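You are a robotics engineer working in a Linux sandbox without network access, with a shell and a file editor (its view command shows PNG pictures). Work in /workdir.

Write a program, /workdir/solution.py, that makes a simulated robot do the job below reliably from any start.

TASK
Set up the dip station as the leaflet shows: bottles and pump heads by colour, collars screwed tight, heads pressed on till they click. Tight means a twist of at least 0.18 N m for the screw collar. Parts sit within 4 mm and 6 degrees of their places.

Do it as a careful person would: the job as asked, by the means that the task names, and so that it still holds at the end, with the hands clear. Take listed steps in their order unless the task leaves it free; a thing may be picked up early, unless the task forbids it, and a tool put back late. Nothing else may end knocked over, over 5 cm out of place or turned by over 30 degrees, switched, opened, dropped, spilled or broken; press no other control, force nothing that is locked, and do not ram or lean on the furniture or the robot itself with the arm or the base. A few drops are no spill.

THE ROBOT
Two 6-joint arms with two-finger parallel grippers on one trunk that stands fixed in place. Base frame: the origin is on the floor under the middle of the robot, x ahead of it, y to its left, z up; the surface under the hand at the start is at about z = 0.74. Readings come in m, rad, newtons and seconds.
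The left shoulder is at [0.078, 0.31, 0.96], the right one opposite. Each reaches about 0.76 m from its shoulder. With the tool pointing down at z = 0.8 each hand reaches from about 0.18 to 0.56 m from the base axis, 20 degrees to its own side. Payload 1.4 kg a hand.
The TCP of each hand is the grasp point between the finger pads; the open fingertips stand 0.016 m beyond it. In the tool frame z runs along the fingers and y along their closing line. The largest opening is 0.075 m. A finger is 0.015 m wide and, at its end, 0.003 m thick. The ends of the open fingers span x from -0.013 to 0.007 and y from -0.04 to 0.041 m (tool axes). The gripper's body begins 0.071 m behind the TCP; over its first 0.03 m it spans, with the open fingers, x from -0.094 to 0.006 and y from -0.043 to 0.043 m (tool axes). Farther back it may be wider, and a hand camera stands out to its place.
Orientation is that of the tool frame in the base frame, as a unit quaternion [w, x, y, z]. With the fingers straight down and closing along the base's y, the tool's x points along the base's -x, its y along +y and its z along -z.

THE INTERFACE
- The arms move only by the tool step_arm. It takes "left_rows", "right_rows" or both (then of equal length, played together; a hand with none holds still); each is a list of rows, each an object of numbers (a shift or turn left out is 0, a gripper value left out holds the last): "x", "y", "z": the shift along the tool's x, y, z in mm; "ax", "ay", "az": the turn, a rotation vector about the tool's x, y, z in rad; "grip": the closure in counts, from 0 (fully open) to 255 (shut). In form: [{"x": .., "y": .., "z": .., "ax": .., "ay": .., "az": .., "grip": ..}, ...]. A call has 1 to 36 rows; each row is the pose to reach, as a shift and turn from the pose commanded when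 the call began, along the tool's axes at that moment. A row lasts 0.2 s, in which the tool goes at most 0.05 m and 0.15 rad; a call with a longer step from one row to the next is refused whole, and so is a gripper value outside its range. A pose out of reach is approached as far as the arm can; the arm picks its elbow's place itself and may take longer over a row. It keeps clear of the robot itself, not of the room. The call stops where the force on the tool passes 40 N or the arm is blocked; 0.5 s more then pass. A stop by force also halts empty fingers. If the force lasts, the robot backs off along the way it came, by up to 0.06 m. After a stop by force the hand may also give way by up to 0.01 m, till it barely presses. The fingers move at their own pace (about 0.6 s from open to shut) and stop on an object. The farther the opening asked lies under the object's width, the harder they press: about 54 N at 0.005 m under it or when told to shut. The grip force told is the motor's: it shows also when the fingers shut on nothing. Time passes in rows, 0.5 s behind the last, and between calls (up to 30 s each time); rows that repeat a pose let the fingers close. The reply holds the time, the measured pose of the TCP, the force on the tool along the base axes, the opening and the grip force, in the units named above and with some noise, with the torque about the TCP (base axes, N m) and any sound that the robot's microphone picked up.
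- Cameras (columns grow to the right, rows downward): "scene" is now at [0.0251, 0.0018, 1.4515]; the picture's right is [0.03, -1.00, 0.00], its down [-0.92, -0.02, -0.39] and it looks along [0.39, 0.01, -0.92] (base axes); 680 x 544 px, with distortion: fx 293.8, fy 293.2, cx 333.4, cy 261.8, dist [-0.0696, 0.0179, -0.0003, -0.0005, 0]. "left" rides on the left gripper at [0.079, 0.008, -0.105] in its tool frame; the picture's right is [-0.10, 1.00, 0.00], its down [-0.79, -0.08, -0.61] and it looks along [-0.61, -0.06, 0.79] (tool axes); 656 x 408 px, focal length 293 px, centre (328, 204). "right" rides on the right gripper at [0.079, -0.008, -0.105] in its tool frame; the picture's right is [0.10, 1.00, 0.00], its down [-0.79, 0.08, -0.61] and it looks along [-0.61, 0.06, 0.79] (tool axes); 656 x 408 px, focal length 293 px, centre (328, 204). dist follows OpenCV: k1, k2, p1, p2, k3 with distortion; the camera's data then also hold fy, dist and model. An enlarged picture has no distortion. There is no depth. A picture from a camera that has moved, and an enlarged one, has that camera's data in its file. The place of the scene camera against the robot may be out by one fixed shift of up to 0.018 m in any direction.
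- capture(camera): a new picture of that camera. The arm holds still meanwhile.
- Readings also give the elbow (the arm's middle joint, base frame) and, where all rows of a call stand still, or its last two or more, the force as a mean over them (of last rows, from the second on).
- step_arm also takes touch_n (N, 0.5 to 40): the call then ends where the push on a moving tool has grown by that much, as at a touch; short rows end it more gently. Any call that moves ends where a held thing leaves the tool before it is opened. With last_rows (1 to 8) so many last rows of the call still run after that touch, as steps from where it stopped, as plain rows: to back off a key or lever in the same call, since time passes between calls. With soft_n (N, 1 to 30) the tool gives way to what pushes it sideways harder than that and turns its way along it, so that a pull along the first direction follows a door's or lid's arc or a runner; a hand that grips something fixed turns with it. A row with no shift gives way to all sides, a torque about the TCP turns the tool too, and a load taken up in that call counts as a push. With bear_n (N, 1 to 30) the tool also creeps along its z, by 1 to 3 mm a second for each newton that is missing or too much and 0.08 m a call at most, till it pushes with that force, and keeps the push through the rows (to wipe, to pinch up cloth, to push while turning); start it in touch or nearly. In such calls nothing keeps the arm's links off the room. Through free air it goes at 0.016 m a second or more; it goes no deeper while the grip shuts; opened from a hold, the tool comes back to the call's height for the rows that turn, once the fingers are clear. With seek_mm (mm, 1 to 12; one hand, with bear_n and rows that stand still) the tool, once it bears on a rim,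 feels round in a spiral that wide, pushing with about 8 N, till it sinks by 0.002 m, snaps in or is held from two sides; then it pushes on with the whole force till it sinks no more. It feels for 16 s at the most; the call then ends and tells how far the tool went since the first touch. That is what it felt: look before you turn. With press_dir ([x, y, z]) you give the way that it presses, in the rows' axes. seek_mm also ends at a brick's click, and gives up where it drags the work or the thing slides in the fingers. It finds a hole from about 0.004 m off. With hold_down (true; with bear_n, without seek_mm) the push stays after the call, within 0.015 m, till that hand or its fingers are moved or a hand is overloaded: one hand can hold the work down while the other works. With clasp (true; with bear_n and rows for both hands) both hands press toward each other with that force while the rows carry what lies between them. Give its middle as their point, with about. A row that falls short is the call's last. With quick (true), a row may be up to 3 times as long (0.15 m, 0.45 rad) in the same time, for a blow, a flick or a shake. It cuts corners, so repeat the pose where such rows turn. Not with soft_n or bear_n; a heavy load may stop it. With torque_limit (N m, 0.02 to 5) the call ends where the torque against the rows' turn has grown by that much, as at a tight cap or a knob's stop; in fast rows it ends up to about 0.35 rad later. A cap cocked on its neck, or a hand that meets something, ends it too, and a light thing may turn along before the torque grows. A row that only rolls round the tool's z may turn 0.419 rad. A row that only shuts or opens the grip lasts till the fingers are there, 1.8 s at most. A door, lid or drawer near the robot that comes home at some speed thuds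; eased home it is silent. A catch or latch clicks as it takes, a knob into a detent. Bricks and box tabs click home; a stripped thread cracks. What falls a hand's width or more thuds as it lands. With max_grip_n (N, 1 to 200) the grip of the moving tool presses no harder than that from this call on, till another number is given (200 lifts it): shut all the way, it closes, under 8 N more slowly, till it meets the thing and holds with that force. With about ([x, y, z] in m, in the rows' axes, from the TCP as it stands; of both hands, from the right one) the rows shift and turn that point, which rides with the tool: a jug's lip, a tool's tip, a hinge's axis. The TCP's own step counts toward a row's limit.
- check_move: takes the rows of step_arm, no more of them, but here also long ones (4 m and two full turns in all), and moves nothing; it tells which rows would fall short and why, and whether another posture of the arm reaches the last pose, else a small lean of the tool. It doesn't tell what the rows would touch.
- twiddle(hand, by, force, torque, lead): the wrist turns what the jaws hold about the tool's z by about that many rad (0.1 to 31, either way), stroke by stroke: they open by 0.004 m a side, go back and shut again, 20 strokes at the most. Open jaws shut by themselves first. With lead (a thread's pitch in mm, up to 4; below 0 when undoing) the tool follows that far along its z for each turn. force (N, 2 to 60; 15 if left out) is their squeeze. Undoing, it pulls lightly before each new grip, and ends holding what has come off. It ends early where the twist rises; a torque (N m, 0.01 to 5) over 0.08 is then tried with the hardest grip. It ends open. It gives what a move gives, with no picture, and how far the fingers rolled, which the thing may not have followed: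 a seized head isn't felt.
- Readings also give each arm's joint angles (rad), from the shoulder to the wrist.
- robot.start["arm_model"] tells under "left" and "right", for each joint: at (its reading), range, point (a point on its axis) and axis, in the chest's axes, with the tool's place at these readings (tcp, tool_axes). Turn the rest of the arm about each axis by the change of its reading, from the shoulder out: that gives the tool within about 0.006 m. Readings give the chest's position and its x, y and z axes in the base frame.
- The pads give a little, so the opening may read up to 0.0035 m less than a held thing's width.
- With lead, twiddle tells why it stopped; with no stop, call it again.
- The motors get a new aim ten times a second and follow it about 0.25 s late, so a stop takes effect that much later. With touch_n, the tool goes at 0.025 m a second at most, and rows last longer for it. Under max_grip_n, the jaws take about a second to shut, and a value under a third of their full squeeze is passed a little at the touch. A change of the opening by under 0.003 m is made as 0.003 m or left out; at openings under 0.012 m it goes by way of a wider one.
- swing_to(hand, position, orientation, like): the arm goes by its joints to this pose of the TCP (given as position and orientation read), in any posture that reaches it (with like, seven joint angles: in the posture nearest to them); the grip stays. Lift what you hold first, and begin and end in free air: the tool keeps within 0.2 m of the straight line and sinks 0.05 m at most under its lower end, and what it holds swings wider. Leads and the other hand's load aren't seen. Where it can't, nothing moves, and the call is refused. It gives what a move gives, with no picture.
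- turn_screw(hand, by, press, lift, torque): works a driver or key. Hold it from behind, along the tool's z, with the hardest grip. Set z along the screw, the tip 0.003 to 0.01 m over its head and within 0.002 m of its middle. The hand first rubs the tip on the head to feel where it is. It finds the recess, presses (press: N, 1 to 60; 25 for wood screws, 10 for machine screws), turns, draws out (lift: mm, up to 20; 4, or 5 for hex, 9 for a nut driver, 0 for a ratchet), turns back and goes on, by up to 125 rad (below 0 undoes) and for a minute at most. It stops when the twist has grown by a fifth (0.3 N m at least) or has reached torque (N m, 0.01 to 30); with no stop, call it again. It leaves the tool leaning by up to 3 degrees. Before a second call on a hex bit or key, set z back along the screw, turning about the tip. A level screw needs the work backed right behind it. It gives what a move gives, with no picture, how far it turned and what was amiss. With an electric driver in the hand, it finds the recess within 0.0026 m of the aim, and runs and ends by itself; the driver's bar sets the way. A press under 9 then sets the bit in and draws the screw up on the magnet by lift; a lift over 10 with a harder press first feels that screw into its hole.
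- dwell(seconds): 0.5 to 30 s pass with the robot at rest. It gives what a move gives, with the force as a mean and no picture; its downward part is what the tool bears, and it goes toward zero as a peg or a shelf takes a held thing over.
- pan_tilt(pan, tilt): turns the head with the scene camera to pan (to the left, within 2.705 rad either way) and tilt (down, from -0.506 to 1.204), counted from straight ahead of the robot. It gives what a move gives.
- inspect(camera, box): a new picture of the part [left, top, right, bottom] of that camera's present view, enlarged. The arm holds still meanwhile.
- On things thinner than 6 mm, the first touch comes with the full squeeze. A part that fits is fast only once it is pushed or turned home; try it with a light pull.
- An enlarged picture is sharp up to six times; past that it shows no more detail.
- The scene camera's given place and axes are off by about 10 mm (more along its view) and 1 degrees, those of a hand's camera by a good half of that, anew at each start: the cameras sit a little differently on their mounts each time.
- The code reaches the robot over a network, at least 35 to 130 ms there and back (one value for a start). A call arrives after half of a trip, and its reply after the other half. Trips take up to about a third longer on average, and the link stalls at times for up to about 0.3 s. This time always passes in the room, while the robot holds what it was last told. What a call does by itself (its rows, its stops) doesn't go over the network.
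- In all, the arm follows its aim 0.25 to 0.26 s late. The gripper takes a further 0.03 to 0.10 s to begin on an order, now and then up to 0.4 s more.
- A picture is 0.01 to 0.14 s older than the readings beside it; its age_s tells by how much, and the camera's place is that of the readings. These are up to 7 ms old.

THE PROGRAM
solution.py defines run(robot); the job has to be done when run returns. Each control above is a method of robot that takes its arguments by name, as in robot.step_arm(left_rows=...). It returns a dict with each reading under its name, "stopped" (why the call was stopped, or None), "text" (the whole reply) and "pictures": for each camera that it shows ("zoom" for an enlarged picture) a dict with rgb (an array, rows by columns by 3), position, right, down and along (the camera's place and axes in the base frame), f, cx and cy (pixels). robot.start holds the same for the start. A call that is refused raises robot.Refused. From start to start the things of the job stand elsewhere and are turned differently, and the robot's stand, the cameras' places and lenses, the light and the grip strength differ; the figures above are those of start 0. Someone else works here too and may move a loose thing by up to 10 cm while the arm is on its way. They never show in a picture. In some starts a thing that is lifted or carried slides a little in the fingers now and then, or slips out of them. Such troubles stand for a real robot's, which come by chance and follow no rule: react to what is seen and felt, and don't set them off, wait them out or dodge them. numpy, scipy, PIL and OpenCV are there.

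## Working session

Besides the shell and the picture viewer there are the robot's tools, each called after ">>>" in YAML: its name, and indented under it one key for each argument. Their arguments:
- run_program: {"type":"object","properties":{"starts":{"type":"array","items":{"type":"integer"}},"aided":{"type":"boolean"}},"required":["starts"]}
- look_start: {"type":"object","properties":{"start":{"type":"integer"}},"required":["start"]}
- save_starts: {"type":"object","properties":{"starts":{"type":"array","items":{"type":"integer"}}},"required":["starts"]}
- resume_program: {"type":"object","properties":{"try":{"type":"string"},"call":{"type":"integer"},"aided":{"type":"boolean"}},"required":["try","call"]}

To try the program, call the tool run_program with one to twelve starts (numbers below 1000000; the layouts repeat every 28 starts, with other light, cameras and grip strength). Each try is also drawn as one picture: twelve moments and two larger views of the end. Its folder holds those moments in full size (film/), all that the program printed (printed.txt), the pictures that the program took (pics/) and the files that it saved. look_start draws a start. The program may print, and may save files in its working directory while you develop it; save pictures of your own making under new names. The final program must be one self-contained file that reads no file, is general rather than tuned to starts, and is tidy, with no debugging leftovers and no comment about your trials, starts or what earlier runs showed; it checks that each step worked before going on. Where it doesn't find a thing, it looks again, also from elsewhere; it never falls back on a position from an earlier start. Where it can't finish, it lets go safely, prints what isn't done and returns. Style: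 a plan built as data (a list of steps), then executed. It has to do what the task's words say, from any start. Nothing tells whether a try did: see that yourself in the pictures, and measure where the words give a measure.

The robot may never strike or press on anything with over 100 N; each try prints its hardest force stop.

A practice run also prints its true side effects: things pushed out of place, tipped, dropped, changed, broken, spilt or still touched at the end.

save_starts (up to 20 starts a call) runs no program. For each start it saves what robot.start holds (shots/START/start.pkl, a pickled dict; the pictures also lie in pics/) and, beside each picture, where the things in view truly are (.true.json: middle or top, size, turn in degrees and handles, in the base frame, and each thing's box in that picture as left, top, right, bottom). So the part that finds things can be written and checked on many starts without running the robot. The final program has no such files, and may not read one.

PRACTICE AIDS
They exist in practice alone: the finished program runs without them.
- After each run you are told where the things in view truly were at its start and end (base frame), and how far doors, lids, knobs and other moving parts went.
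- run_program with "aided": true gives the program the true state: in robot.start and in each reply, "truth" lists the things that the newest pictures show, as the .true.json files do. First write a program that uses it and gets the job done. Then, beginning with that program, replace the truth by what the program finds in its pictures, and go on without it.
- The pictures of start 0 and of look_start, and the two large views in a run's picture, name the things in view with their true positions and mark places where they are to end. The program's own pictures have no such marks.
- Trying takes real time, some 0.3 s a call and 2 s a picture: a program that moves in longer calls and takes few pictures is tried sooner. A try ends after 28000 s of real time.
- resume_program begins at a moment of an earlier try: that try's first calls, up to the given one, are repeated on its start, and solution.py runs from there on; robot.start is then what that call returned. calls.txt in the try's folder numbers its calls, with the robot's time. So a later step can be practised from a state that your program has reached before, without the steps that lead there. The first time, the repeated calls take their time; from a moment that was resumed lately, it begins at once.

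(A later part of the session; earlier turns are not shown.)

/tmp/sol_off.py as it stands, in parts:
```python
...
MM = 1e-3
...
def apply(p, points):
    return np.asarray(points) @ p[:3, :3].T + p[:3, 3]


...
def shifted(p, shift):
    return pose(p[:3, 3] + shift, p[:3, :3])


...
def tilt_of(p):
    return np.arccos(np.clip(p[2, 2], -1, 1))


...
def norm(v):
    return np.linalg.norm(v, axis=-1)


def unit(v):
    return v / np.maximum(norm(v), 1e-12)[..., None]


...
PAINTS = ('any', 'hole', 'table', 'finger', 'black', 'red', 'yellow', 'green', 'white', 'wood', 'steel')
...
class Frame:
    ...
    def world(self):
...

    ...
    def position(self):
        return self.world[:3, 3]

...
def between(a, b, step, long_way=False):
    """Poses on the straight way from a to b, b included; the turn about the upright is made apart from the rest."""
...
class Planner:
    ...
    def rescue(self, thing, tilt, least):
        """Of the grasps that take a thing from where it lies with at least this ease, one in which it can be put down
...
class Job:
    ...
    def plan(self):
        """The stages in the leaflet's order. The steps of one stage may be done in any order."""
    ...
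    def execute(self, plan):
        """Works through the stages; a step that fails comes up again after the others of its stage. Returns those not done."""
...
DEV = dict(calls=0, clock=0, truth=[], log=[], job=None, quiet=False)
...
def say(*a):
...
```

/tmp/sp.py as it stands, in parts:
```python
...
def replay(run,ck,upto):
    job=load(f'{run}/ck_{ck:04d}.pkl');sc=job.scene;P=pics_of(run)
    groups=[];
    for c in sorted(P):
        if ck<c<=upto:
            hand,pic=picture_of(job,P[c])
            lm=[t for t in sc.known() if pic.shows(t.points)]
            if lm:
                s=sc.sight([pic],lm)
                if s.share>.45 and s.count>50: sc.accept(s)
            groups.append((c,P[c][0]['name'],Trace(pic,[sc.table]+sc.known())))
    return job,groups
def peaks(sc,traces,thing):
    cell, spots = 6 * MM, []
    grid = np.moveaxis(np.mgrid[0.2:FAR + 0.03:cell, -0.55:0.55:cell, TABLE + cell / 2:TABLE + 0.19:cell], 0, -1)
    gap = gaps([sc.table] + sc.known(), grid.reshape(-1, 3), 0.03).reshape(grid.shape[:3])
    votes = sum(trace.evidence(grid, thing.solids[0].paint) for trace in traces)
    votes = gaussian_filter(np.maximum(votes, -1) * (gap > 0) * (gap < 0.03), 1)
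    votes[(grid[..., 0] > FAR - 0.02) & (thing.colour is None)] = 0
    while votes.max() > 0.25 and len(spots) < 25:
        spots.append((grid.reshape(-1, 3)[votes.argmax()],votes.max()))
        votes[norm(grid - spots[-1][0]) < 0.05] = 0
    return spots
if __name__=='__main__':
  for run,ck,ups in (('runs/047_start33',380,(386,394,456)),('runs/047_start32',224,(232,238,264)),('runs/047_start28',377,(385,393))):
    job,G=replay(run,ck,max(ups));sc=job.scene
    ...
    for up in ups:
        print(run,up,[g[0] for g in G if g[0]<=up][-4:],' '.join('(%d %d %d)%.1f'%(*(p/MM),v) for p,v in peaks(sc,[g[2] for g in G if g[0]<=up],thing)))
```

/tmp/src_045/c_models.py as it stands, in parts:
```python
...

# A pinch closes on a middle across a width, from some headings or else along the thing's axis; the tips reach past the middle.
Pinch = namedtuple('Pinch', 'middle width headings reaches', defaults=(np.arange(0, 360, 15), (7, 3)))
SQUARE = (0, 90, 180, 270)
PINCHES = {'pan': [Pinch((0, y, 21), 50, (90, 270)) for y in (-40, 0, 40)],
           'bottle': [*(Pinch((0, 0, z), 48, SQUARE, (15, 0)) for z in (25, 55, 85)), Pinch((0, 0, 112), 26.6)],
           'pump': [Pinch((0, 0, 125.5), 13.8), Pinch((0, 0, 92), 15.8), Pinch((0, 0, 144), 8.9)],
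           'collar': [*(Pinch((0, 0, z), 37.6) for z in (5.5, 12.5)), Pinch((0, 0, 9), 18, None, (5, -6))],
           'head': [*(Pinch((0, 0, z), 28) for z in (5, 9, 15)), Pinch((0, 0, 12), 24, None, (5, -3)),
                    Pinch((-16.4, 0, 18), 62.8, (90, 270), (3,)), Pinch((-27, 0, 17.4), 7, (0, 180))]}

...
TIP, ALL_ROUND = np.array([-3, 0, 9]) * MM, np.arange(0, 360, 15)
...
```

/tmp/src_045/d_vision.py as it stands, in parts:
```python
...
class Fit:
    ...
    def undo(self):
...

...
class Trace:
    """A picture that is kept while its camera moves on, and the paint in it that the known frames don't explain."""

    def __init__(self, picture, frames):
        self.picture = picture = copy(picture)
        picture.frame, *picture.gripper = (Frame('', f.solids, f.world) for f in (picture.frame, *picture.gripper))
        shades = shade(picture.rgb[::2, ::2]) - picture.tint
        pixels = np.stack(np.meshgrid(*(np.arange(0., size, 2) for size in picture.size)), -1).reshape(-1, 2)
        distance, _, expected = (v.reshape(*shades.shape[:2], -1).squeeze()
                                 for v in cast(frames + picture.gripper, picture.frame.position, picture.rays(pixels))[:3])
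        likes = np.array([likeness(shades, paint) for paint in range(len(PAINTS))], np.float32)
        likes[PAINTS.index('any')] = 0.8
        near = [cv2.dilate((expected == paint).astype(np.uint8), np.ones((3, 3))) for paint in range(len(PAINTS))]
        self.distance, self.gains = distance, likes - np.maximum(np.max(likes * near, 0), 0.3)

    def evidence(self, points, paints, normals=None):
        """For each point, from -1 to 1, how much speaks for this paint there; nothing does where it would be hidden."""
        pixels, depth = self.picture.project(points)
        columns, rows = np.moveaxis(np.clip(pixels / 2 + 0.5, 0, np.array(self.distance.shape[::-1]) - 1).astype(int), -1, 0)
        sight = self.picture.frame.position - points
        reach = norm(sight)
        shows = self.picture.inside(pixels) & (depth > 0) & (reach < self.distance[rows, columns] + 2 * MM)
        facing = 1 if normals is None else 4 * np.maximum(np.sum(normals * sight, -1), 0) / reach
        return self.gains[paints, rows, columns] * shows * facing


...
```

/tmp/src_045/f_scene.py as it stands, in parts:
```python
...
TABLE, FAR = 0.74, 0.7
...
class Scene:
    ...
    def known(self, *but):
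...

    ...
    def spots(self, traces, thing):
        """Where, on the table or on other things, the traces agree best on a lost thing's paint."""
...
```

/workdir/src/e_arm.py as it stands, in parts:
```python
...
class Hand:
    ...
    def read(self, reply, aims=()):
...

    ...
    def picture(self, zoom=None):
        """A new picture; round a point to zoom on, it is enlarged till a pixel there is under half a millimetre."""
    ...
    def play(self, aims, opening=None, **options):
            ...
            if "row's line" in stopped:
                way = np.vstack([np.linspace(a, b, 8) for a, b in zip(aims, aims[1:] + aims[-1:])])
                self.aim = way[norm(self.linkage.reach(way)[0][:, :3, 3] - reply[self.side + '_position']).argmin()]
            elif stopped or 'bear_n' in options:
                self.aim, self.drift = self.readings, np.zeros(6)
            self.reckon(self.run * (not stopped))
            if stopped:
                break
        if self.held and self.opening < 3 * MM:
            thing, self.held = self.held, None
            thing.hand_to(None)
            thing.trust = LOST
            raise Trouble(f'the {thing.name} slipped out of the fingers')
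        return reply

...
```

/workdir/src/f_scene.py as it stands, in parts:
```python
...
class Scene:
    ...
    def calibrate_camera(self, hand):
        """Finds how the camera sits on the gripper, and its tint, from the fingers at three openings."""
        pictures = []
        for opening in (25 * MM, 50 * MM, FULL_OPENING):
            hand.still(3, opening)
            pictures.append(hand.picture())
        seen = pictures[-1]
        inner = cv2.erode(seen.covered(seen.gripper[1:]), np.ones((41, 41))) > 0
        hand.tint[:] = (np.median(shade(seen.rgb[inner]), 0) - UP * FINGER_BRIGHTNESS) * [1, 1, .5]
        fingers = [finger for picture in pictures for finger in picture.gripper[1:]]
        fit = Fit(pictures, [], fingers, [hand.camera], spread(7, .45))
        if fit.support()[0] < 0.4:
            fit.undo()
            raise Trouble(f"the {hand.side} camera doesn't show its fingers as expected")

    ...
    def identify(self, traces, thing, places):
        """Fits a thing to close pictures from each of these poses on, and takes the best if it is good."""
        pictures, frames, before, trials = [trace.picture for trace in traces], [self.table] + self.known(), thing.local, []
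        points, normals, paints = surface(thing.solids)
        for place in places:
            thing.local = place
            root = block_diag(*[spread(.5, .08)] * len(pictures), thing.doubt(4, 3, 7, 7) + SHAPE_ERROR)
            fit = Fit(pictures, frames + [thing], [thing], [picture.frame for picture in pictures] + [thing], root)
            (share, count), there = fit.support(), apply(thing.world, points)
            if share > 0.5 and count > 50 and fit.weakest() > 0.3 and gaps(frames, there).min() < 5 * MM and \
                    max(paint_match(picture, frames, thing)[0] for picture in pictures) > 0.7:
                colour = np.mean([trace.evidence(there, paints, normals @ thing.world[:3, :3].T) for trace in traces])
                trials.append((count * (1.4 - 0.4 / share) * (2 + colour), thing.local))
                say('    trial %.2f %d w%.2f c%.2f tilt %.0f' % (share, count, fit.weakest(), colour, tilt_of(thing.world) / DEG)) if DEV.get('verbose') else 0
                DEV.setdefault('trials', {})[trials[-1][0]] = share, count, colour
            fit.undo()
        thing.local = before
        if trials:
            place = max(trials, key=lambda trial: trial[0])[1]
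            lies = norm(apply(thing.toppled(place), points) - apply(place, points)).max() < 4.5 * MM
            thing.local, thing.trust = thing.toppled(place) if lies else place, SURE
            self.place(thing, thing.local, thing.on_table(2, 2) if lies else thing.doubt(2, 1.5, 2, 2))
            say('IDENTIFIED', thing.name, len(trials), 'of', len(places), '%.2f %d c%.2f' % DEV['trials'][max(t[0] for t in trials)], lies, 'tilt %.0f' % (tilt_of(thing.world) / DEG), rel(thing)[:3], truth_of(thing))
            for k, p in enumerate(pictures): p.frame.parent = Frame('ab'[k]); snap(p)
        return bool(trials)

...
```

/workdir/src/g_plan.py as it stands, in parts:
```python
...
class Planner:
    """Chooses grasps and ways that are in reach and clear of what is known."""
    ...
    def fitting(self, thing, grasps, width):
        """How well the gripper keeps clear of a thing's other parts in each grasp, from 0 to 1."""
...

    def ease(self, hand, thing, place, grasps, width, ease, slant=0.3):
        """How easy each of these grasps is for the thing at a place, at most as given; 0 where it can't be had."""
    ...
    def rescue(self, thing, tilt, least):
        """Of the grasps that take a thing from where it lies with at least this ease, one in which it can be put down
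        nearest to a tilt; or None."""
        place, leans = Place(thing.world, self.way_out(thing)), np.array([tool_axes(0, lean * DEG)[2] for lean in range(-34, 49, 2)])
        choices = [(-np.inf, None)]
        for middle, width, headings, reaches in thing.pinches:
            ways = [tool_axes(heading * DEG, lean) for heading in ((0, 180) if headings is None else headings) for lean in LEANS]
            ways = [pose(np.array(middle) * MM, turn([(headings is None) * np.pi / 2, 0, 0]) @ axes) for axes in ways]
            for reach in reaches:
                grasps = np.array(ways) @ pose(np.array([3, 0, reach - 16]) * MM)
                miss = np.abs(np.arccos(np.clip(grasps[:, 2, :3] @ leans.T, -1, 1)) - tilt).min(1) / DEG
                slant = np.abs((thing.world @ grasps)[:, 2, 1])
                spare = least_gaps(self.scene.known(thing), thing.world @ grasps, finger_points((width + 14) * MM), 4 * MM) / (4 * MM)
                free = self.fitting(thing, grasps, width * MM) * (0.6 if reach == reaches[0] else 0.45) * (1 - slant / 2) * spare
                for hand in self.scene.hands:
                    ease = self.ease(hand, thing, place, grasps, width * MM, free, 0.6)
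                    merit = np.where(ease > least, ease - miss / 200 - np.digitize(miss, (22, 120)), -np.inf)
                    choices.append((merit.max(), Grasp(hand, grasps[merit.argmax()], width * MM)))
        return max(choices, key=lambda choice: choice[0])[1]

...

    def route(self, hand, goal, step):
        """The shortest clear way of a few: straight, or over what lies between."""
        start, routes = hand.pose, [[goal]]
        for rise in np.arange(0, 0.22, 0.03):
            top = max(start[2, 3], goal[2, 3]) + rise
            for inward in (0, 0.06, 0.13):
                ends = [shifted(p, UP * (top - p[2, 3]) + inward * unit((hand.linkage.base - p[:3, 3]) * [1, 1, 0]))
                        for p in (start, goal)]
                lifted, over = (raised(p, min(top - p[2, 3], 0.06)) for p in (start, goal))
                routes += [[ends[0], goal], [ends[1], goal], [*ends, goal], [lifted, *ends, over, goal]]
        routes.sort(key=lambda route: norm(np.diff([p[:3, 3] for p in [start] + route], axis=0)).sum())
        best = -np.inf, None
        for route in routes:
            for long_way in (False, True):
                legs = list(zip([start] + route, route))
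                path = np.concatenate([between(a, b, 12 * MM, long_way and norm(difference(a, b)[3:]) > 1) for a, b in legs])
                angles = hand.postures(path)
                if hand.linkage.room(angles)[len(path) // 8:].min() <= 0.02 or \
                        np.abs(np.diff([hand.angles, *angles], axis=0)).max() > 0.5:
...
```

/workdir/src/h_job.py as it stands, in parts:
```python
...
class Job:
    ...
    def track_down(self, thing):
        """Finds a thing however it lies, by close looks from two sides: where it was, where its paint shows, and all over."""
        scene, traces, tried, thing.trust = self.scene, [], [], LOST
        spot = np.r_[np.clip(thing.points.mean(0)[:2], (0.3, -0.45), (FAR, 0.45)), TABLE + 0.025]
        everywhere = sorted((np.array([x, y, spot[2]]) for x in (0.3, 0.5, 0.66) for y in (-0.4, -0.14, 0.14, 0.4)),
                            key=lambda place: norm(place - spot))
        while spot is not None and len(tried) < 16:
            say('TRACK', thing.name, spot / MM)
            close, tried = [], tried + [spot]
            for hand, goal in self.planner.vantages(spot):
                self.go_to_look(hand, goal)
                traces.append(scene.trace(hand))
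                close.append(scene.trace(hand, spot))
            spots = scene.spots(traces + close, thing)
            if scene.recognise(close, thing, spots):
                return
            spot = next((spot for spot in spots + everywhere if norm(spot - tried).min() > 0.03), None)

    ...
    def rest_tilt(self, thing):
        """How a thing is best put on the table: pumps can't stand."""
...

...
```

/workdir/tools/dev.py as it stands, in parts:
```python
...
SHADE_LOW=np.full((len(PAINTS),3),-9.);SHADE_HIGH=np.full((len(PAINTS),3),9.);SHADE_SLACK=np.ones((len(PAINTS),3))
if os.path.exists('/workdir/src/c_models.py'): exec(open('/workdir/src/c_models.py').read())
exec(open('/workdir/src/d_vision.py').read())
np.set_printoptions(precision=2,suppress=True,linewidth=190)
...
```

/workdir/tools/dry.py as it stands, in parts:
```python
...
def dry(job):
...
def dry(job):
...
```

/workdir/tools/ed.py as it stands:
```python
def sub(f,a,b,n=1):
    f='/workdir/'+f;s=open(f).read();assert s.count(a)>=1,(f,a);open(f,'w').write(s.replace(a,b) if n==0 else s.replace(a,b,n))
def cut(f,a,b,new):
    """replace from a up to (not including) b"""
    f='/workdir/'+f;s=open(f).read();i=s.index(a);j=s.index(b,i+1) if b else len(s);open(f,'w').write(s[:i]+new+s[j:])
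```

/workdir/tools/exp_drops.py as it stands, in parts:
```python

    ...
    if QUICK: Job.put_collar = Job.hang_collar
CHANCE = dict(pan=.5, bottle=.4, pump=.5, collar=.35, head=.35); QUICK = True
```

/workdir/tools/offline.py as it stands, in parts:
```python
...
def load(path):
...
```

View /tmp/v.png

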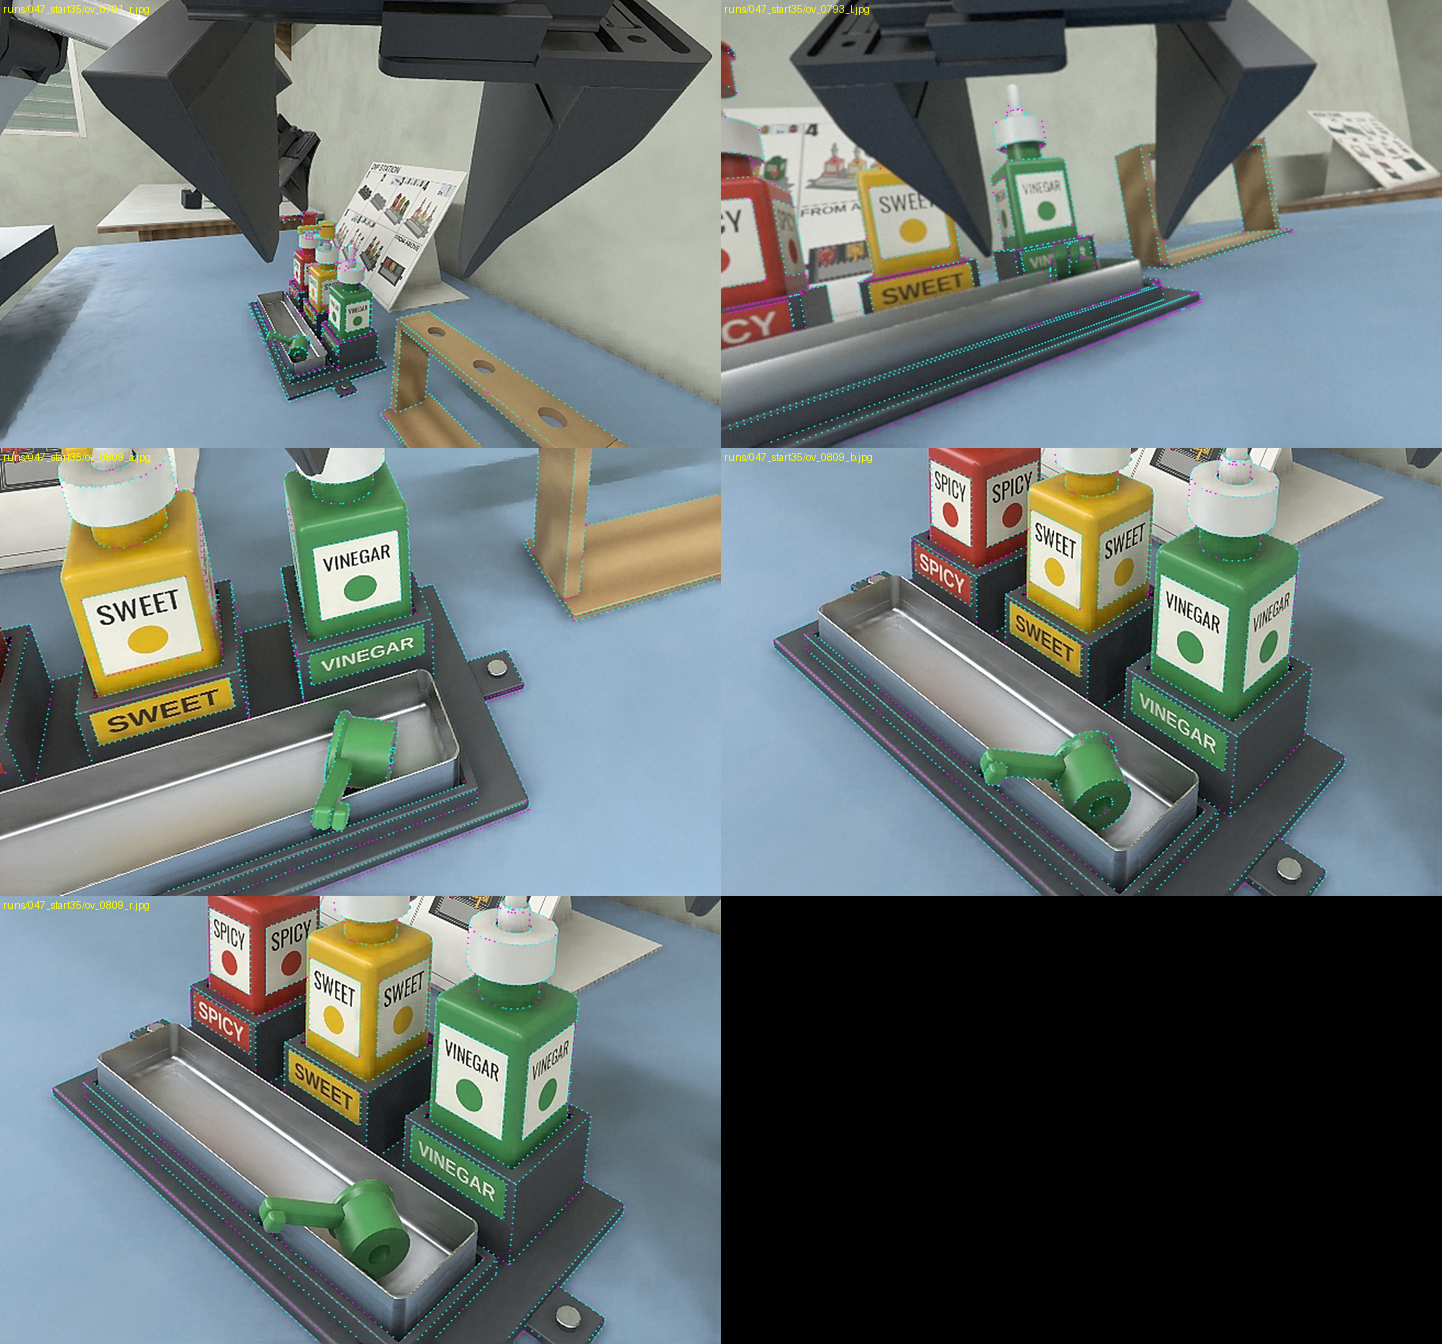

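```bash
cd /workdir && grep -h -A12 "RESCUE.* w [79] " runs/04*/log.txt | grep gripped | cut -c1-60 | head; python - <<'E'
exec(open('tools/ed.py').read())
sub('src/c_models.py',"""Pinch((0, 0, 144), 8.9)],""","""Pinch((0, 0, 144), 8.9),
                    *(Pinch((0, 0, z), 6, reaches=(3.5,)) for z in (12, 55))],""")
sub('src/c_models.py',"""Pinch((-27, 0, 17.4), 7, (0, 180))]}""","""Pinch((-27, 0, 17.4), 7, (0, 180)),
                    Pinch((-29, 0, 17.4), 7, None, (6, 3))]}""")
sub('src/e_arm.py',"self.held and self.opening < 3 * MM","self.held and self.opening < 1.8 * MM")
V='src/d_vision.py'
sub(V,'''and the paint in it that the known frames don't explain."""''','''and the paint in it that the known frames don't explain.
    White doesn't count within a broad patch, as of the leaflet or a wall."""''')
sub(V,'''        self.distance, self.gains = distance, likes - np.maximum(np.max(likes * near, 0), 0.3)
''','''        self.distance, self.gains = distance, likes - np.maximum(np.max(likes * near, 0), 0.3)
        table, window = PAINTS.index('table'), np.ones([int(0.085 * picture.f) | 1] * 2)
        strange = np.isin(expected, [PAINTS.index('any'), table]) & (likes[table] < 0.5)
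        broad = cv2.dilate((cv2.blur(strange.astype(np.float32), window.shape) > 0.85).astype(np.uint8), window)
        self.gains[PAINTS.index('white'), broad > 0] = -0.3
''')
S='src/f_scene.py'
sub(S,'''        votes[(grid[..., 0] > FAR - 0.02) & (thing.colour is None)] = 0
        while votes.max() > 0.4 and len(spots) < 4:''','''        votes[(grid[..., 0] > FAR - 0.02) & (thing is self.pan)] = 0
        votes[grid[..., 2] > TABLE + 0.06] *= 0.5
        while votes.max() > 0.3 and len(spots) < 8:''')
sub(S,'''                trials.append((count * (1.4 - 0.4 / share) * (2 + colour), thing.local))
''','''                if count * (share + colour - 0.5) > 43:
                    trials.append((count * (1.4 - 0.4 / share) * (2 + colour), thing.local))
                    DEV.setdefault('trials', {})[trials[-1][0]] = share, count, colour
''')
cut(S,"                say('    trial","            fit.undo()\n        thing.local = before","")
sub('src/h_job.py',"len(tried) < 16","len(tried) < 24")
E
sed -n '/def identify/,/return bool/p' src/f_scene.py
cat > /tmp/sp3.py <<'E'
__name__='x'
exec(open('/tmp/sp.py').read())
for run,ck,ups in (('runs/047_start33',380,(386,394,456)),('runs/047_start32',224,(232,238,264)),('runs/047_start28',377,(385,393))):
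    job,G=replay(run,ck,max(ups));sc=job.scene
    thing=[p for p in sc.pumps if not p.trust or p.trust<2][0]
    for up in ups:
        print(run,up,' '.join('(%d %d %d)'%(*(p/MM),) for p in sc.spots([g[2] for g in G if g[0]<=up],thing)))
for run,ck,name in (('runs/047_start35',832,'green head'),('runs/047_start28',395,'pump'),('runs/047_start31',312,'pump')):
    job=load(f'{run}/ck_{ck:04d}.pkl');sc=job.scene;job.planner.failed=[]
    for t in sc.known():
        if t.name==name and tilt_of(t.world)>.5:
            print(run,t.position/MM,t.world[:3,2])
            for least in (.15,.03):
                g=job.planner.rescue(t,job.rest_tilt(t),least)
                print('  ',g and (g.hand.side,g.width,(t.world@g.pose)[:3,2],apply(g.pose,TIP)/MM))
E
python /tmp/sp3.py
```

```text
[337 700s]   gripped 12.5 [ 0.4  0.9  1.7  0.5 -0.6 -0.1] [-
    def identify(self, traces, thing, places):
        """Fits a thing to close pictures from each of these poses on, and takes the best if it is good."""
        pictures, frames, before, trials = [trace.picture for trace in traces], [self.table] + self.known(), thing.local, []
        points, normals, paints = surface(thing.solids)
        for place in places:
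            thing.local = place
            root = block_diag(*[spread(.5, .08)] * len(pictures), thing.doubt(4, 3, 7, 7) + SHAPE_ERROR)
            fit = Fit(pictures, frames + [thing], [thing], [picture.frame for picture in pictures] + [thing], root)
            (share, count), there = fit.support(), apply(thing.world, points)
            if share > 0.5 and count > 50 and fit.weakest() > 0.3 and gaps(frames, there).min() < 5 * MM and \
                    max(paint_match(picture, frames, thing)[0] for picture in pictures) > 0.7:
                colour = np.mean([trace.evidence(there, paints, normals @ thing.world[:3, :3].T) for trace in traces])
                if count * (share + colour - 0.5) > 43:
                    trials.append((count * (1.4 - 0.4 / share) * (2 + colour), thing.local))
                    DEV.setdefault('trials', {})[trials[-1][0]] = share, count, colour
            fit.undo()
        thing.local = before
        if trials:
            place = max(trials, key=lambda trial: trial[0])[1]
            lies = norm(apply(thing.toppled(place), points) - apply(place, points)).max() < 4.5 * MM
            thing.local, thing.trust = thing.toppled(place) if lies else place, SURE
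            self.place(thing, thing.local, thing.on_table(2, 2) if lies else thing.doubt(2, 1.5, 2, 2))
            say('IDENTIFIED', thing.name, len(trials), 'of', len(places), '%.2f %d c%.2f' % DEV['trials'][max(t[0] for t in trials)], lies, 'tilt %.0f' % (tilt_of(thing.world) / DEG), rel(thing)[:3], truth_of(thing))
            for k, p in enumerate(pictures): p.frame.parent = Frame('ab'[k]); snap(p)
        return bool(trials)
runs/047_start33 386 (410 -160 743) (374 -166 779)
runs/047_start33 394 (410 -160 743) (374 -166 779)
runs/047_start33 456 (404 -166 749) (656 457 743) (632 415 761) (656 362 743) (338 -118 743) (578 134 743) (656 -430 743) (656 -328 743)
runs/047_start32 232 (679 211 743)
runs/047_start32 238 (679 205 743)
runs/047_start32 264 (656 433 743) (596 128 743) (674 31 785) (685 -58 743)
runs/047_start28 385 (668 55 743)
runs/047_start28 393 (668 49 743) (691 97 743)
runs/047_start35 [527.8 -96.  763.4] [0.4 0.9 0.1]
   ('left', 0.024, array([ 0.7, -0.3, -0.6]), array([-9.8, -1.7, 12. ]))
   ('left', 0.024, array([ 0.7, -0.3, -0.6]), array([-9.8, -1.7, 12. ]))
runs/047_start28 [ 636.6 -167.7  746.2] [0.6 0.8 0.1]
   None
   None
runs/047_start28 [733.2 163.2 743.1] [-0.6 -0.8  0.1]
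   None
   None
runs/047_start31 [657.4 177.1 748.7] [ 0. -1.  0.]
   ('left', 0.006, array([ 0.5, -0.2, -0.8]), array([-3.3, -0.9, 11.4]))
   ('left', 0.006, array([ 0.5, -0.2, -0.8]), array([-3.3, -0.9, 11.4]))
runs/047_start31 [ 452.6 -191.4  743.2] [1.  0.  0.1]
   ('right', 0.006, array([ 0.1,  0. , -1. ]), array([-1.8, -3. , 12. ]))
   ('right', 0.006, array([ 0.1,  0. , -1. ]), array([-1.8, -3. , 12. ]))
runs/047_start31 [ 575.9 -371.4  743.1] [-0.2  1.   0.1]
   ('right', 0.006, array([ 0.3, -0. , -1. ]), array([-3.4,  0. , 55.6]))
   ('right', 0.006, array([ 0.3, -0. , -1. ]), array([-3.4,  0. , 55.6]))
```

```bash
cd /workdir && python - <<'E'
exec(open('tools/ed.py').read())
M='src/c_models.py'
cut(M,"# A pinch closes","SQUARE =",'''# A pinch closes on a middle across a width, from some headings or else along the thing's axis; the tips reach past the middle.
# One far from the thing's weight is worth less.
Pinch = namedtuple('Pinch', 'middle width headings reaches worth', defaults=(np.arange(0, 360, 15), (7, 3), 1))
''')
sub(M,"6, reaches=(3.5,)) for z in (12, 55))]","6, reaches=(3.5,), worth=0.3 + z / 200) for z in (12, 55))]")
sub(M,"None, (6, 3))]}","None, (6, 3), 0.6)]}")
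G='src/g_plan.py'
sub(G,"for middle, width, headings, reaches in thing.pinches:","for middle, width, headings, reaches, worth in thing.pinches:")
sub(G,"""                free = self.fitting(thing, grasps, width * MM) * (0.6 if reach == reaches[0] else 0.45) * (1 - slant / 2) * spare
""","""                free = self.fitting(thing, grasps, width * MM) * (1 - slant / 2) * spare * (0.6 if reach == reaches[0] else 0.45)
""")
sub(G,"ease = self.ease(hand, thing, place, grasps, width * MM, free, 0.6)","ease = self.ease(hand, thing, place, grasps, width * MM, free, 0.6) * worth")
sub(G,'''    def route(self, hand, goal, step):
        """The shortest clear way of a few: straight, or over what lies between."""
''','''    def length(self, stops, laden):
        """How long a way is. With a load, stretches over the station and the rack count for more than those over open table."""
        points = np.array(stops)[:, :3, 3]
        out = np.linspace(points[:-1, 0], points[1:, 0], 9) - self.scene.station.position[0]
        return norm(np.diff(points, axis=0)) @ (1 + 12 * laden * np.clip(1.1 + out / 0.08, 0, 1).mean(0))

    def route(self, hand, goal, step):
        """The shortest clear way of a few: straight, or over what lies between."""
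''')
sub(G,"routes.sort(key=lambda route: norm(np.diff([p[:3, 3] for p in [start] + route], axis=0)).sum())","routes.sort(key=lambda route: self.length([start] + route, hand.held is not None))")
sub(G,"for inward in (0, 0.06, 0.13):","for inward in (0, 0.06, 0.13, 0.18):")
E
cat > /tmp/d.py <<'E'
exec(open('/workdir/tools/dry.py').read())
for run in sys.argv[1:]:
    job=load(run+'/'+sorted(f for f in os.listdir(run) if f.startswith('ck_'))[3])
    F=dry(job);t=time.time()
    _r=Planner.route
    def r2(self,hand,goal,step):
        t=time.time();p=_r(self,hand,goal,step)
        if hand.held: print('    ',len(p),'%.1fs'%(time.time()-t),' '.join('%d,%d,%d'%tuple(q[:3,3]/MM) for q in p[::max(1,len(p)//7)]))
        return p
    Planner.route=r2
    print([s.text for s in job.execute(job.plan())],F.t,F.calls,time.time()-t);Planner.route=_r
E
python /tmp/d.py runs/046_start8
```

```text
HOP pan left lean 30 True [540.1 -14.5 745.9] tilt 0>0
     16 0.1s 423,200,799 435,168,805 447,136,810 459,104,815 471,72,821 483,40,826 502,16,821 527,0,806
HOP yellow bottle left lean 60 True [607.8 -16.8 745.9] tilt 0>0
     19 0.0s 535,211,848 527,179,854 518,146,860 509,113,866 501,81,872 492,48,879 520,32,879 548,15,879 576,0,879 604,-16,879
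HOP red bottle left lean 50 True [610.7  68.1 745.9] tilt 0>0
     10 0.0s 690,181,862 690,181,879 680,167,879 669,153,879 659,138,879 648,124,879 638,110,879 628,96,879 617,82,879 607,68,879
HOP green bottle left lean 60 True [ 604.8 -101.8  745.9] tilt 0>0
     49 0.8s 585,377,860 521,368,967 467,342,1059 477,220,1059 487,98,1059 497,-24,1059 553,-65,962
HOP pump right lean 80 True [610.9  68.6 757.9] tilt 0>0
     31 0.0s 594,-258,1000 529,-263,1006 481,-250,1010 485,-180,1010 489,-111,1010 492,-42,1010 521,9,1010 575,46,1010
HOP pump right lean 60 True [607.7 -16.9 757.9] tilt 0>0
     29 0.0s 592,-316,1003 527,-314,1009 478,-295,1013 480,-223,1013 482,-152,1013 483,-80,1013 541,-51,1013 599,-21,1013
HOP pump right lean 60 True [ 604.8 -101.7  757.9] tilt 0>0
     28 0.0s 590,-375,1004 525,-366,1009 477,-341,1013 476,-271,1013 474,-201,1013 489,-142,1013 550,-120,1013
HOP collar right lean 20 False [ 440. -180.  740.] tilt 0>0
     5 0.0s 489,-217,787 475,-208,785 461,-199,783 448,-190,781 434,-181,779
HOP collar left lean 40 True [610.9  68.6 861.9] tilt 0>0
     28 0.0s 436,-159,796 446,-100,833 456,-41,870 466,18,906 475,77,943 498,115,967 558,89,952
ARC left 50.0 29.999999999999996 -70.0
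HOP collar right lean 50 True [607.7 -16.9 861.9] tilt 0>0
     30 0.1s 534,-401,794 525,-340,827 515,-279,861 505,-218,894 496,-157,928 486,-96,961 527,-58,958 585,-28,943
ARC right 70.0 45.0 -29.999999999999996
HOP collar right lean 40 True [ 604.8 -101.7  861.9] tilt 0>0
     22 0.0s 517,-279,800 507,-249,840 497,-218,879 487,-188,918 478,-158,958 505,-137,963 551,-120,952 596,-103,941
ARC right 50.0 70.0 -30.000000000000004
HOP yellow head right lean 50 True [607.7 -16.9 907.9] tilt 0>0
     38 0.0s 448,-408,793 454,-352,819 460,-295,845 467,-238,871 473,-182,896 479,-125,922 498,-73,943 571,-35,943
HOP red head left lean 40 True [610.9  68.6 907.9] tilt 0>0
     31 0.0s 370,-214,797 390,-153,830 411,-92,862 431,-31,894 452,29,926 473,90,958 513,108,967 573,83,952
HOP green head right lean 40 True [ 604.8 -101.8  907.9] tilt 0>0
     22 0.0s 449,-90,798 465,-96,824 481,-102,850 497,-108,876 514,-114,901 530,-120,927 554,-118,944 597,-103,944
[] 1005.8000000000029 510 21.44736909866333
```

```bash
cd /workdir && cat > /tmp/d2.py <<'E'
exec(open('/workdir/tools/dry.py').read())
import io,contextlib
_r=Planner.route;_l=Planner.length
for run in sys.argv[1:]:
    job=load(run+'/'+sorted(f for f in os.listdir(run) if f.startswith('ck_'))[3])
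    F=dry(job);t=time.time();out=[]
    def r2(self,hand,goal,step):
        p=_r(self,hand,goal,step)
        if hand.held:
            Planner.length=lambda s,a,b:_l(s,a,False);q=_r(self,hand,goal,step);Planner.length=_l
            out.append('%s %d/%d(%d/%d)'%(hand.held.name.split()[-1][:3],len(p),len(q),p[:,2,3].max()/MM-740,q[:,2,3].max()/MM-740))
        return p
    Planner.route=r2
    with contextlib.redirect_stdout(io.StringIO()):left=job.execute(job.plan())
    print(run,len(left),' '.join(out))
E
python /tmp/d2.py runs/046_start{8,9,1,4} & python /tmp/d2.py runs/046_start{6,7,10,11}; wait
```

```text
runs/046_start8 0 pan 16/16(89/89) bot 19/17(139/139) bot 10/10(139/139) bot 49/40(319/229) pum 31/19(270/270) pum 29/18(273/273) pum 28/16(273/273) col 5/5(47/47) col 28/22(231/231) col 30/27(229/229) col 22/18(231/231) hea 38/34(203/203) hea 31/28(234/234) hea 22/22(204/204)
runs/046_start9 0 pan 15/15(57/57) bot 18/15(139/139) bot 24/12(139/139) bot 39/33(318/228) pum 31/19(269/269) pum 29/18(271/271) pum 28/16(273/273) col 9/9(48/48) col 26/20(229/229) col 20/20(47/47) col 19/17(229/229) col 26/23(231/231) hea 33/33(84/84) hea 25/20(203/233) hea 18/18(53/53) hea 26/22(233/233) hea 24/24(204/204)
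runs/046_start1 0 pan 16/16(89/89) bot 18/16(139/139) bot 26/15(139/139) bot 40/35(318/228) pum 31/19(270/270) pum 30/18(271/271) pum 28/16(273/273) col 23/23(76/76) col 19/17(231/231) col 22/19(229/229) col 32/21(230/230) hea 41/37(203/203) hea 39/33(234/234) hea 28/24(203/203)
runs/046_start4 0 pan 13/12(59/59) bot 18/15(139/139) bot 19/15(140/140) bot 39/33(318/228) pum 31/19(271/271) pum 29/18(273/273) pum 28/16(273/273) col 25/21(229/229) col 28/25(229/229) col 19/15(229/229) hea 34/30(203/203) hea 35/31(233/233) hea 35/31(203/203)
runs/046_start6 0 pan 14/14(59/59) bot 18/16(139/139) bot 26/14(139/139) bot 48/38(319/319) pum 31/19(271/271) pum 30/18(273/273) pum 28/16(274/274) col 25/20(231/231) col 25/23(231/231) col 20/16(231/231) hea 28/27(204/204) hea 33/29(234/234) hea 36/32(204/204)
runs/046_start7 0 pan 19/19(57/57) bot 27/15(139/139) bot 9/9(139/139) bot 39/34(318/228) pum 31/20(271/271) pum 29/18(273/273) pum 28/16(273/273) col 16/17(78/78) col 28/22(231/231) col 24/22(229/229) col 20/16(231/231) hea 40/36(203/203) hea 12/12(53/53) hea 28/24(234/234) hea 16/16(204/204)
runs/046_start10 0 pan 16/16(57/57) bot 18/18(139/139) bot 26/15(139/139) bot 49/36(319/289) pum 31/19(271/271) pum 29/18(273/273) pum 28/16(273/273) col 19/17(77/77) col 29/22(231/231) col 8/8(48/48) col 23/18(229/229) col 20/16(231/231) hea 30/28(203/203) hea 17/17(82/82) hea 31/31(204/204) hea 7/7(52/52) hea 35/31(204/204)
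runs/046_start11 0 pan 16/16(57/57) bot 20/14(138/138) bot 19/15(139/139) bot 40/35(318/258) pum 31/19(271/271) pum 29/18(273/273) pum 28/16(273/273) col 9/7(47/46) col 29/23(231/231) col 24/21(229/229) col 33/21(231/231) hea 26/25(203/203) hea 29/26(233/233) hea 32/32(53/53) hea 18/16(203/203)
```

```bash
cd /workdir && python - <<'E'
exec(open('tools/ed.py').read())
G='src/g_plan.py'
cut(G,"            for inward in (0, 0.06","                lifted, over","""            for inward, back in ((0, 0), (0.06, 0), (0.13, 0), (0, 0.11), (0, 0.16)):
                ends = [shifted(p, [-back, 0, top - p[2, 3]] + inward * unit((hand.linkage.base - p[:3, 3]) * [1, 1, 0]))
                        for p in (start, goal)]
""")
cut(G,"    def length(","    def route(",'''    def length(self, stops, laden):
        """How long a way is. With a load, height counts too, and stretches over the station count more than over open table."""
        points = np.array(stops)[:, :3, 3]
        out = np.linspace(points[:-1, 0], points[1:, 0], 9) - self.scene.station.position[0]
        legs = norm(np.diff(points, axis=0))
        return legs.sum() + laden * (12 * legs @ np.clip(1.1 + out / 0.08, 0, 1).mean(0) + 6 * points[:, 2].max())

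''')
E
python /tmp/d2.py runs/046_start{8,9,1} & python /tmp/d2.py runs/046_start{6,7,10}; wait;  python /tmp/d.py runs/046_start9
```

```text
runs/046_start8 0 pan 21/16(59/89) bot 29/17(139/139) bot 10/10(139/139) bot 41/35(139/169) pum 32/19(270/270) pum 31/18(273/273) pum 30/16(273/273) col 5/5(47/47) col 25/22(231/231) col 30/27(229/229) col 22/18(231/231) hea 38/34(203/203) hea 28/28(234/234) hea 22/22(204/204)
runs/046_start9 0 pan 15/15(57/57) bot 27/15(139/139) bot 24/12(139/139) bot 34/33(138/228) pum 32/19(269/269) pum 31/18(271/271) pum 30/16(273/273) col 9/9(48/48) col 23/20(229/229) col 20/20(47/47) col 19/17(229/229) col 27/23(231/231) hea 47/33(54/84) hea 25/20(203/233) hea 18/18(53/53) hea 23/22(233/233) hea 24/24(204/204)
runs/046_start1 0 pan 16/16(89/89) bot 18/16(139/139) bot 27/15(139/139) bot 35/35(138/228) pum 32/19(270/270) pum 31/18(271/271) pum 30/16(273/273) col 23/23(76/76) col 19/17(231/231) col 23/19(229/229) col 32/21(230/230) hea 41/37(203/203) hea 38/33(234/234) hea 28/24(203/203)
runs/046_start6 0 pan 14/14(59/59) bot 18/16(139/139) bot 26/14(139/139) bot 40/33(139/139) pum 32/19(271/271) pum 31/18(273/273) pum 30/16(274/274) col 22/20(231/231) col 27/23(231/231) col 20/16(231/231) hea 28/27(204/204) hea 30/29(234/234) hea 36/32(204/204)
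runs/046_start7 0 pan 19/19(57/57) bot 27/15(139/139) bot 9/9(139/139) bot 35/34(138/228) pum 33/20(271/271) pum 31/18(273/273) pum 30/16(273/273) col 16/17(78/78) col 25/22(231/231) col 26/22(229/229) col 20/16(231/231) hea 40/36(203/203) hea 12/12(53/53) hea 25/24(234/234) hea 16/16(204/204)
runs/046_start10 0 pan 16/16(57/57) bot 27/18(139/139) bot 27/15(139/139) bot 41/34(139/139) pum 32/19(271/271) pum 31/18(273/273) pum 30/16(273/273) col 19/17(77/77) col 25/22(231/231) col 8/8(48/48) col 20/18(229/229) col 20/16(231/231) hea 30/28(203/203) hea 24/17(52/82) hea 31/31(204/204) hea 7/7(52/52) hea 35/31(204/204)
HOP pan left lean 40 True [539.2  -2.2 745.9] tilt 0>0
     15 0.0s 360,162,796 385,137,796 411,112,796 436,87,797 462,62,797 488,37,797 513,21,797 539,5,797
HOP yellow bottle left lean 60 True [606.9  -1.9 745.9] tilt 0>0
     27 0.0s 535,225,850 488,225,865 441,225,879 453,172,879 465,120,879 477,67,879 490,15,879 525,-1,879 572,-1,879
HOP red bottle left lean 50 True [606.6  83.1 745.9] tilt 0>0
     24 0.0s 633,245,849 584,250,862 536,254,875 510,225,879 496,178,879 482,131,879 527,113,879 572,95,879
HOP green bottle left lean 70 True [607.2 -86.9 745.9] tilt 0>0
     34 0.0s 473,372,845 477,302,850 480,231,855 483,160,861 486,89,866 490,19,871 493,-51,876 526,-86,878 589,-86,878
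HOP pump right lean 80 True [606.5  83.1 757.9] tilt 0>0
     32 0.0s 603,-241,1000 540,-241,1006 506,-206,1009 502,-134,1009 497,-63,1009 492,7,1009 488,78,1009 551,78,1009
HOP pump right lean 70 True [606.9  -1.9 757.9] tilt 0>0
     31 0.0s 603,-301,1002 540,-301,1008 506,-267,1011 501,-197,1011 496,-128,1011 492,-58,1011 504,-6,1011 567,-6,1011
HOP pump right lean 60 True [607.7 -87.4 757.9] tilt 0>0
     30 0.0s 603,-361,1004 540,-361,1010 506,-327,1013 501,-259,1013 496,-191,1013 491,-123,1013 520,-89,1013 583,-89,1013
HOP collar right lean 20 False [ 440. -120.  740.] tilt 0>0
     9 0.0s 476,-254,788 470,-237,787 465,-221,786 460,-204,785 455,-188,784 450,-172,783 445,-155,782 440,-139,781 434,-122,779
HOP collar left lean 50 True [606.5  83.1 861.9] tilt 0>0
     23 0.2s 437,-101,798 447,-64,832 457,-27,866 467,10,901 477,47,935 487,85,969 535,85,956 582,85,944
ARC left 50.0 35.0 -65.0
HOP collar right lean 40 False [440.  60. 740.] tilt 0>0
     20 0.0s 527,-216,787 497,-221,787 479,-206,786 473,-172,785 467,-137,784 461,-102,783 455,-67,781 449,-32,780 443,1,779 437,36,778
HOP collar left lean 50 True [606.9  -1.9 861.9] tilt 0>0
     19 0.2s 437,58,801 447,48,832 456,38,863 465,28,893 475,17,924 484,7,954 504,2,965 536,2,956 567,2,948 599,2,939
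ARC left 70.0 29.999999999999996 -45.0
HOP collar right lean 40 True [607.7 -87.4 861.9] tilt 0>0
     27 0.2s 521,-373,796 516,-328,824 511,-283,851 506,-238,879 501,-194,906 496,-149,934 491,-104,962 521,-89,962 568,-89,949
ARC right 50.0 70.0 -29.999999999999996
HOP yellow head right lean 0 False [ 440. -180.  740.] tilt 0>0
     47 0.4s 364,-383,794 270,-357,794 264,-331,794 275,-306,794 287,-280,794 298,-255,794 309,-229,794 375,-201,789
HOP yellow head left lean 50 True [606.8  -1.9 907.9] tilt 0>0
     25 0.1s 435,-161,797 444,-118,824 454,-76,852 463,-33,879 472,8,906 482,51,934 513,49,943 556,26,943 599,2,943
HOP red head right lean 0 False [ 440. -120.  740.] tilt 0>0
     18 0.0s 376,-281,793 383,-262,792 390,-243,791 397,-224,790 405,-205,789 412,-186,787 419,-167,786 426,-148,785 433,-129,784
HOP red head left lean 50 True [606.5  83.1 907.9] tilt 0>0
     23 0.2s 438,-100,800 448,-63,834 458,-26,869 468,10,904 478,48,938 487,85,973 535,85,960 582,85,947
HOP green head right lean 40 True [607.7 -87.4 907.9] tilt 0>0
     24 0.1s 377,-99,797 403,-101,820 429,-103,844 456,-105,867 482,-107,890 508,-108,913 535,-110,937 571,-100,944
[] 1077.8000000000004 538 33.54426431655884
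```

```bash
cd /workdir && python - <<'E'
exec(open('tools/ed.py').read())
sub('src/g_plan.py',"6 * points[:, 2].max())","6 * points[:, 2].max(initial=TABLE + 0.13))")
sub('tools/exp_drops.py',"CHANCE = dict(pan=.5, bottle=.4, pump=.5, collar=.35, head=.35)","CHANCE = dict(pan=.25, bottle=.2, pump=.45, collar=.25, head=.3)")
E
python /tmp/d2.py runs/046_start9; python tools/build.py --exp tools/exp_drops.py; rm -rf /tmp/src_047; cp -r src /tmp/src_047; df -h /workdir | tail -1
```

```text
runs/046_start9 0 pan 15/15(57/57) bot 27/15(139/139) bot 24/12(139/139) bot 34/33(138/228) pum 32/19(269/269) pum 31/18(271/271) pum 30/16(273/273) col 9/9(48/48) col 23/20(229/229) col 20/20(47/47) col 19/17(229/229) col 27/23(231/231) hea 33/33(84/84) hea 25/20(203/233) hea 18/18(53/53) hea 23/22(233/233) hea 24/24(204/204)
2258 lines
/dev/vda        252G  9.4G   72G  12% /
```

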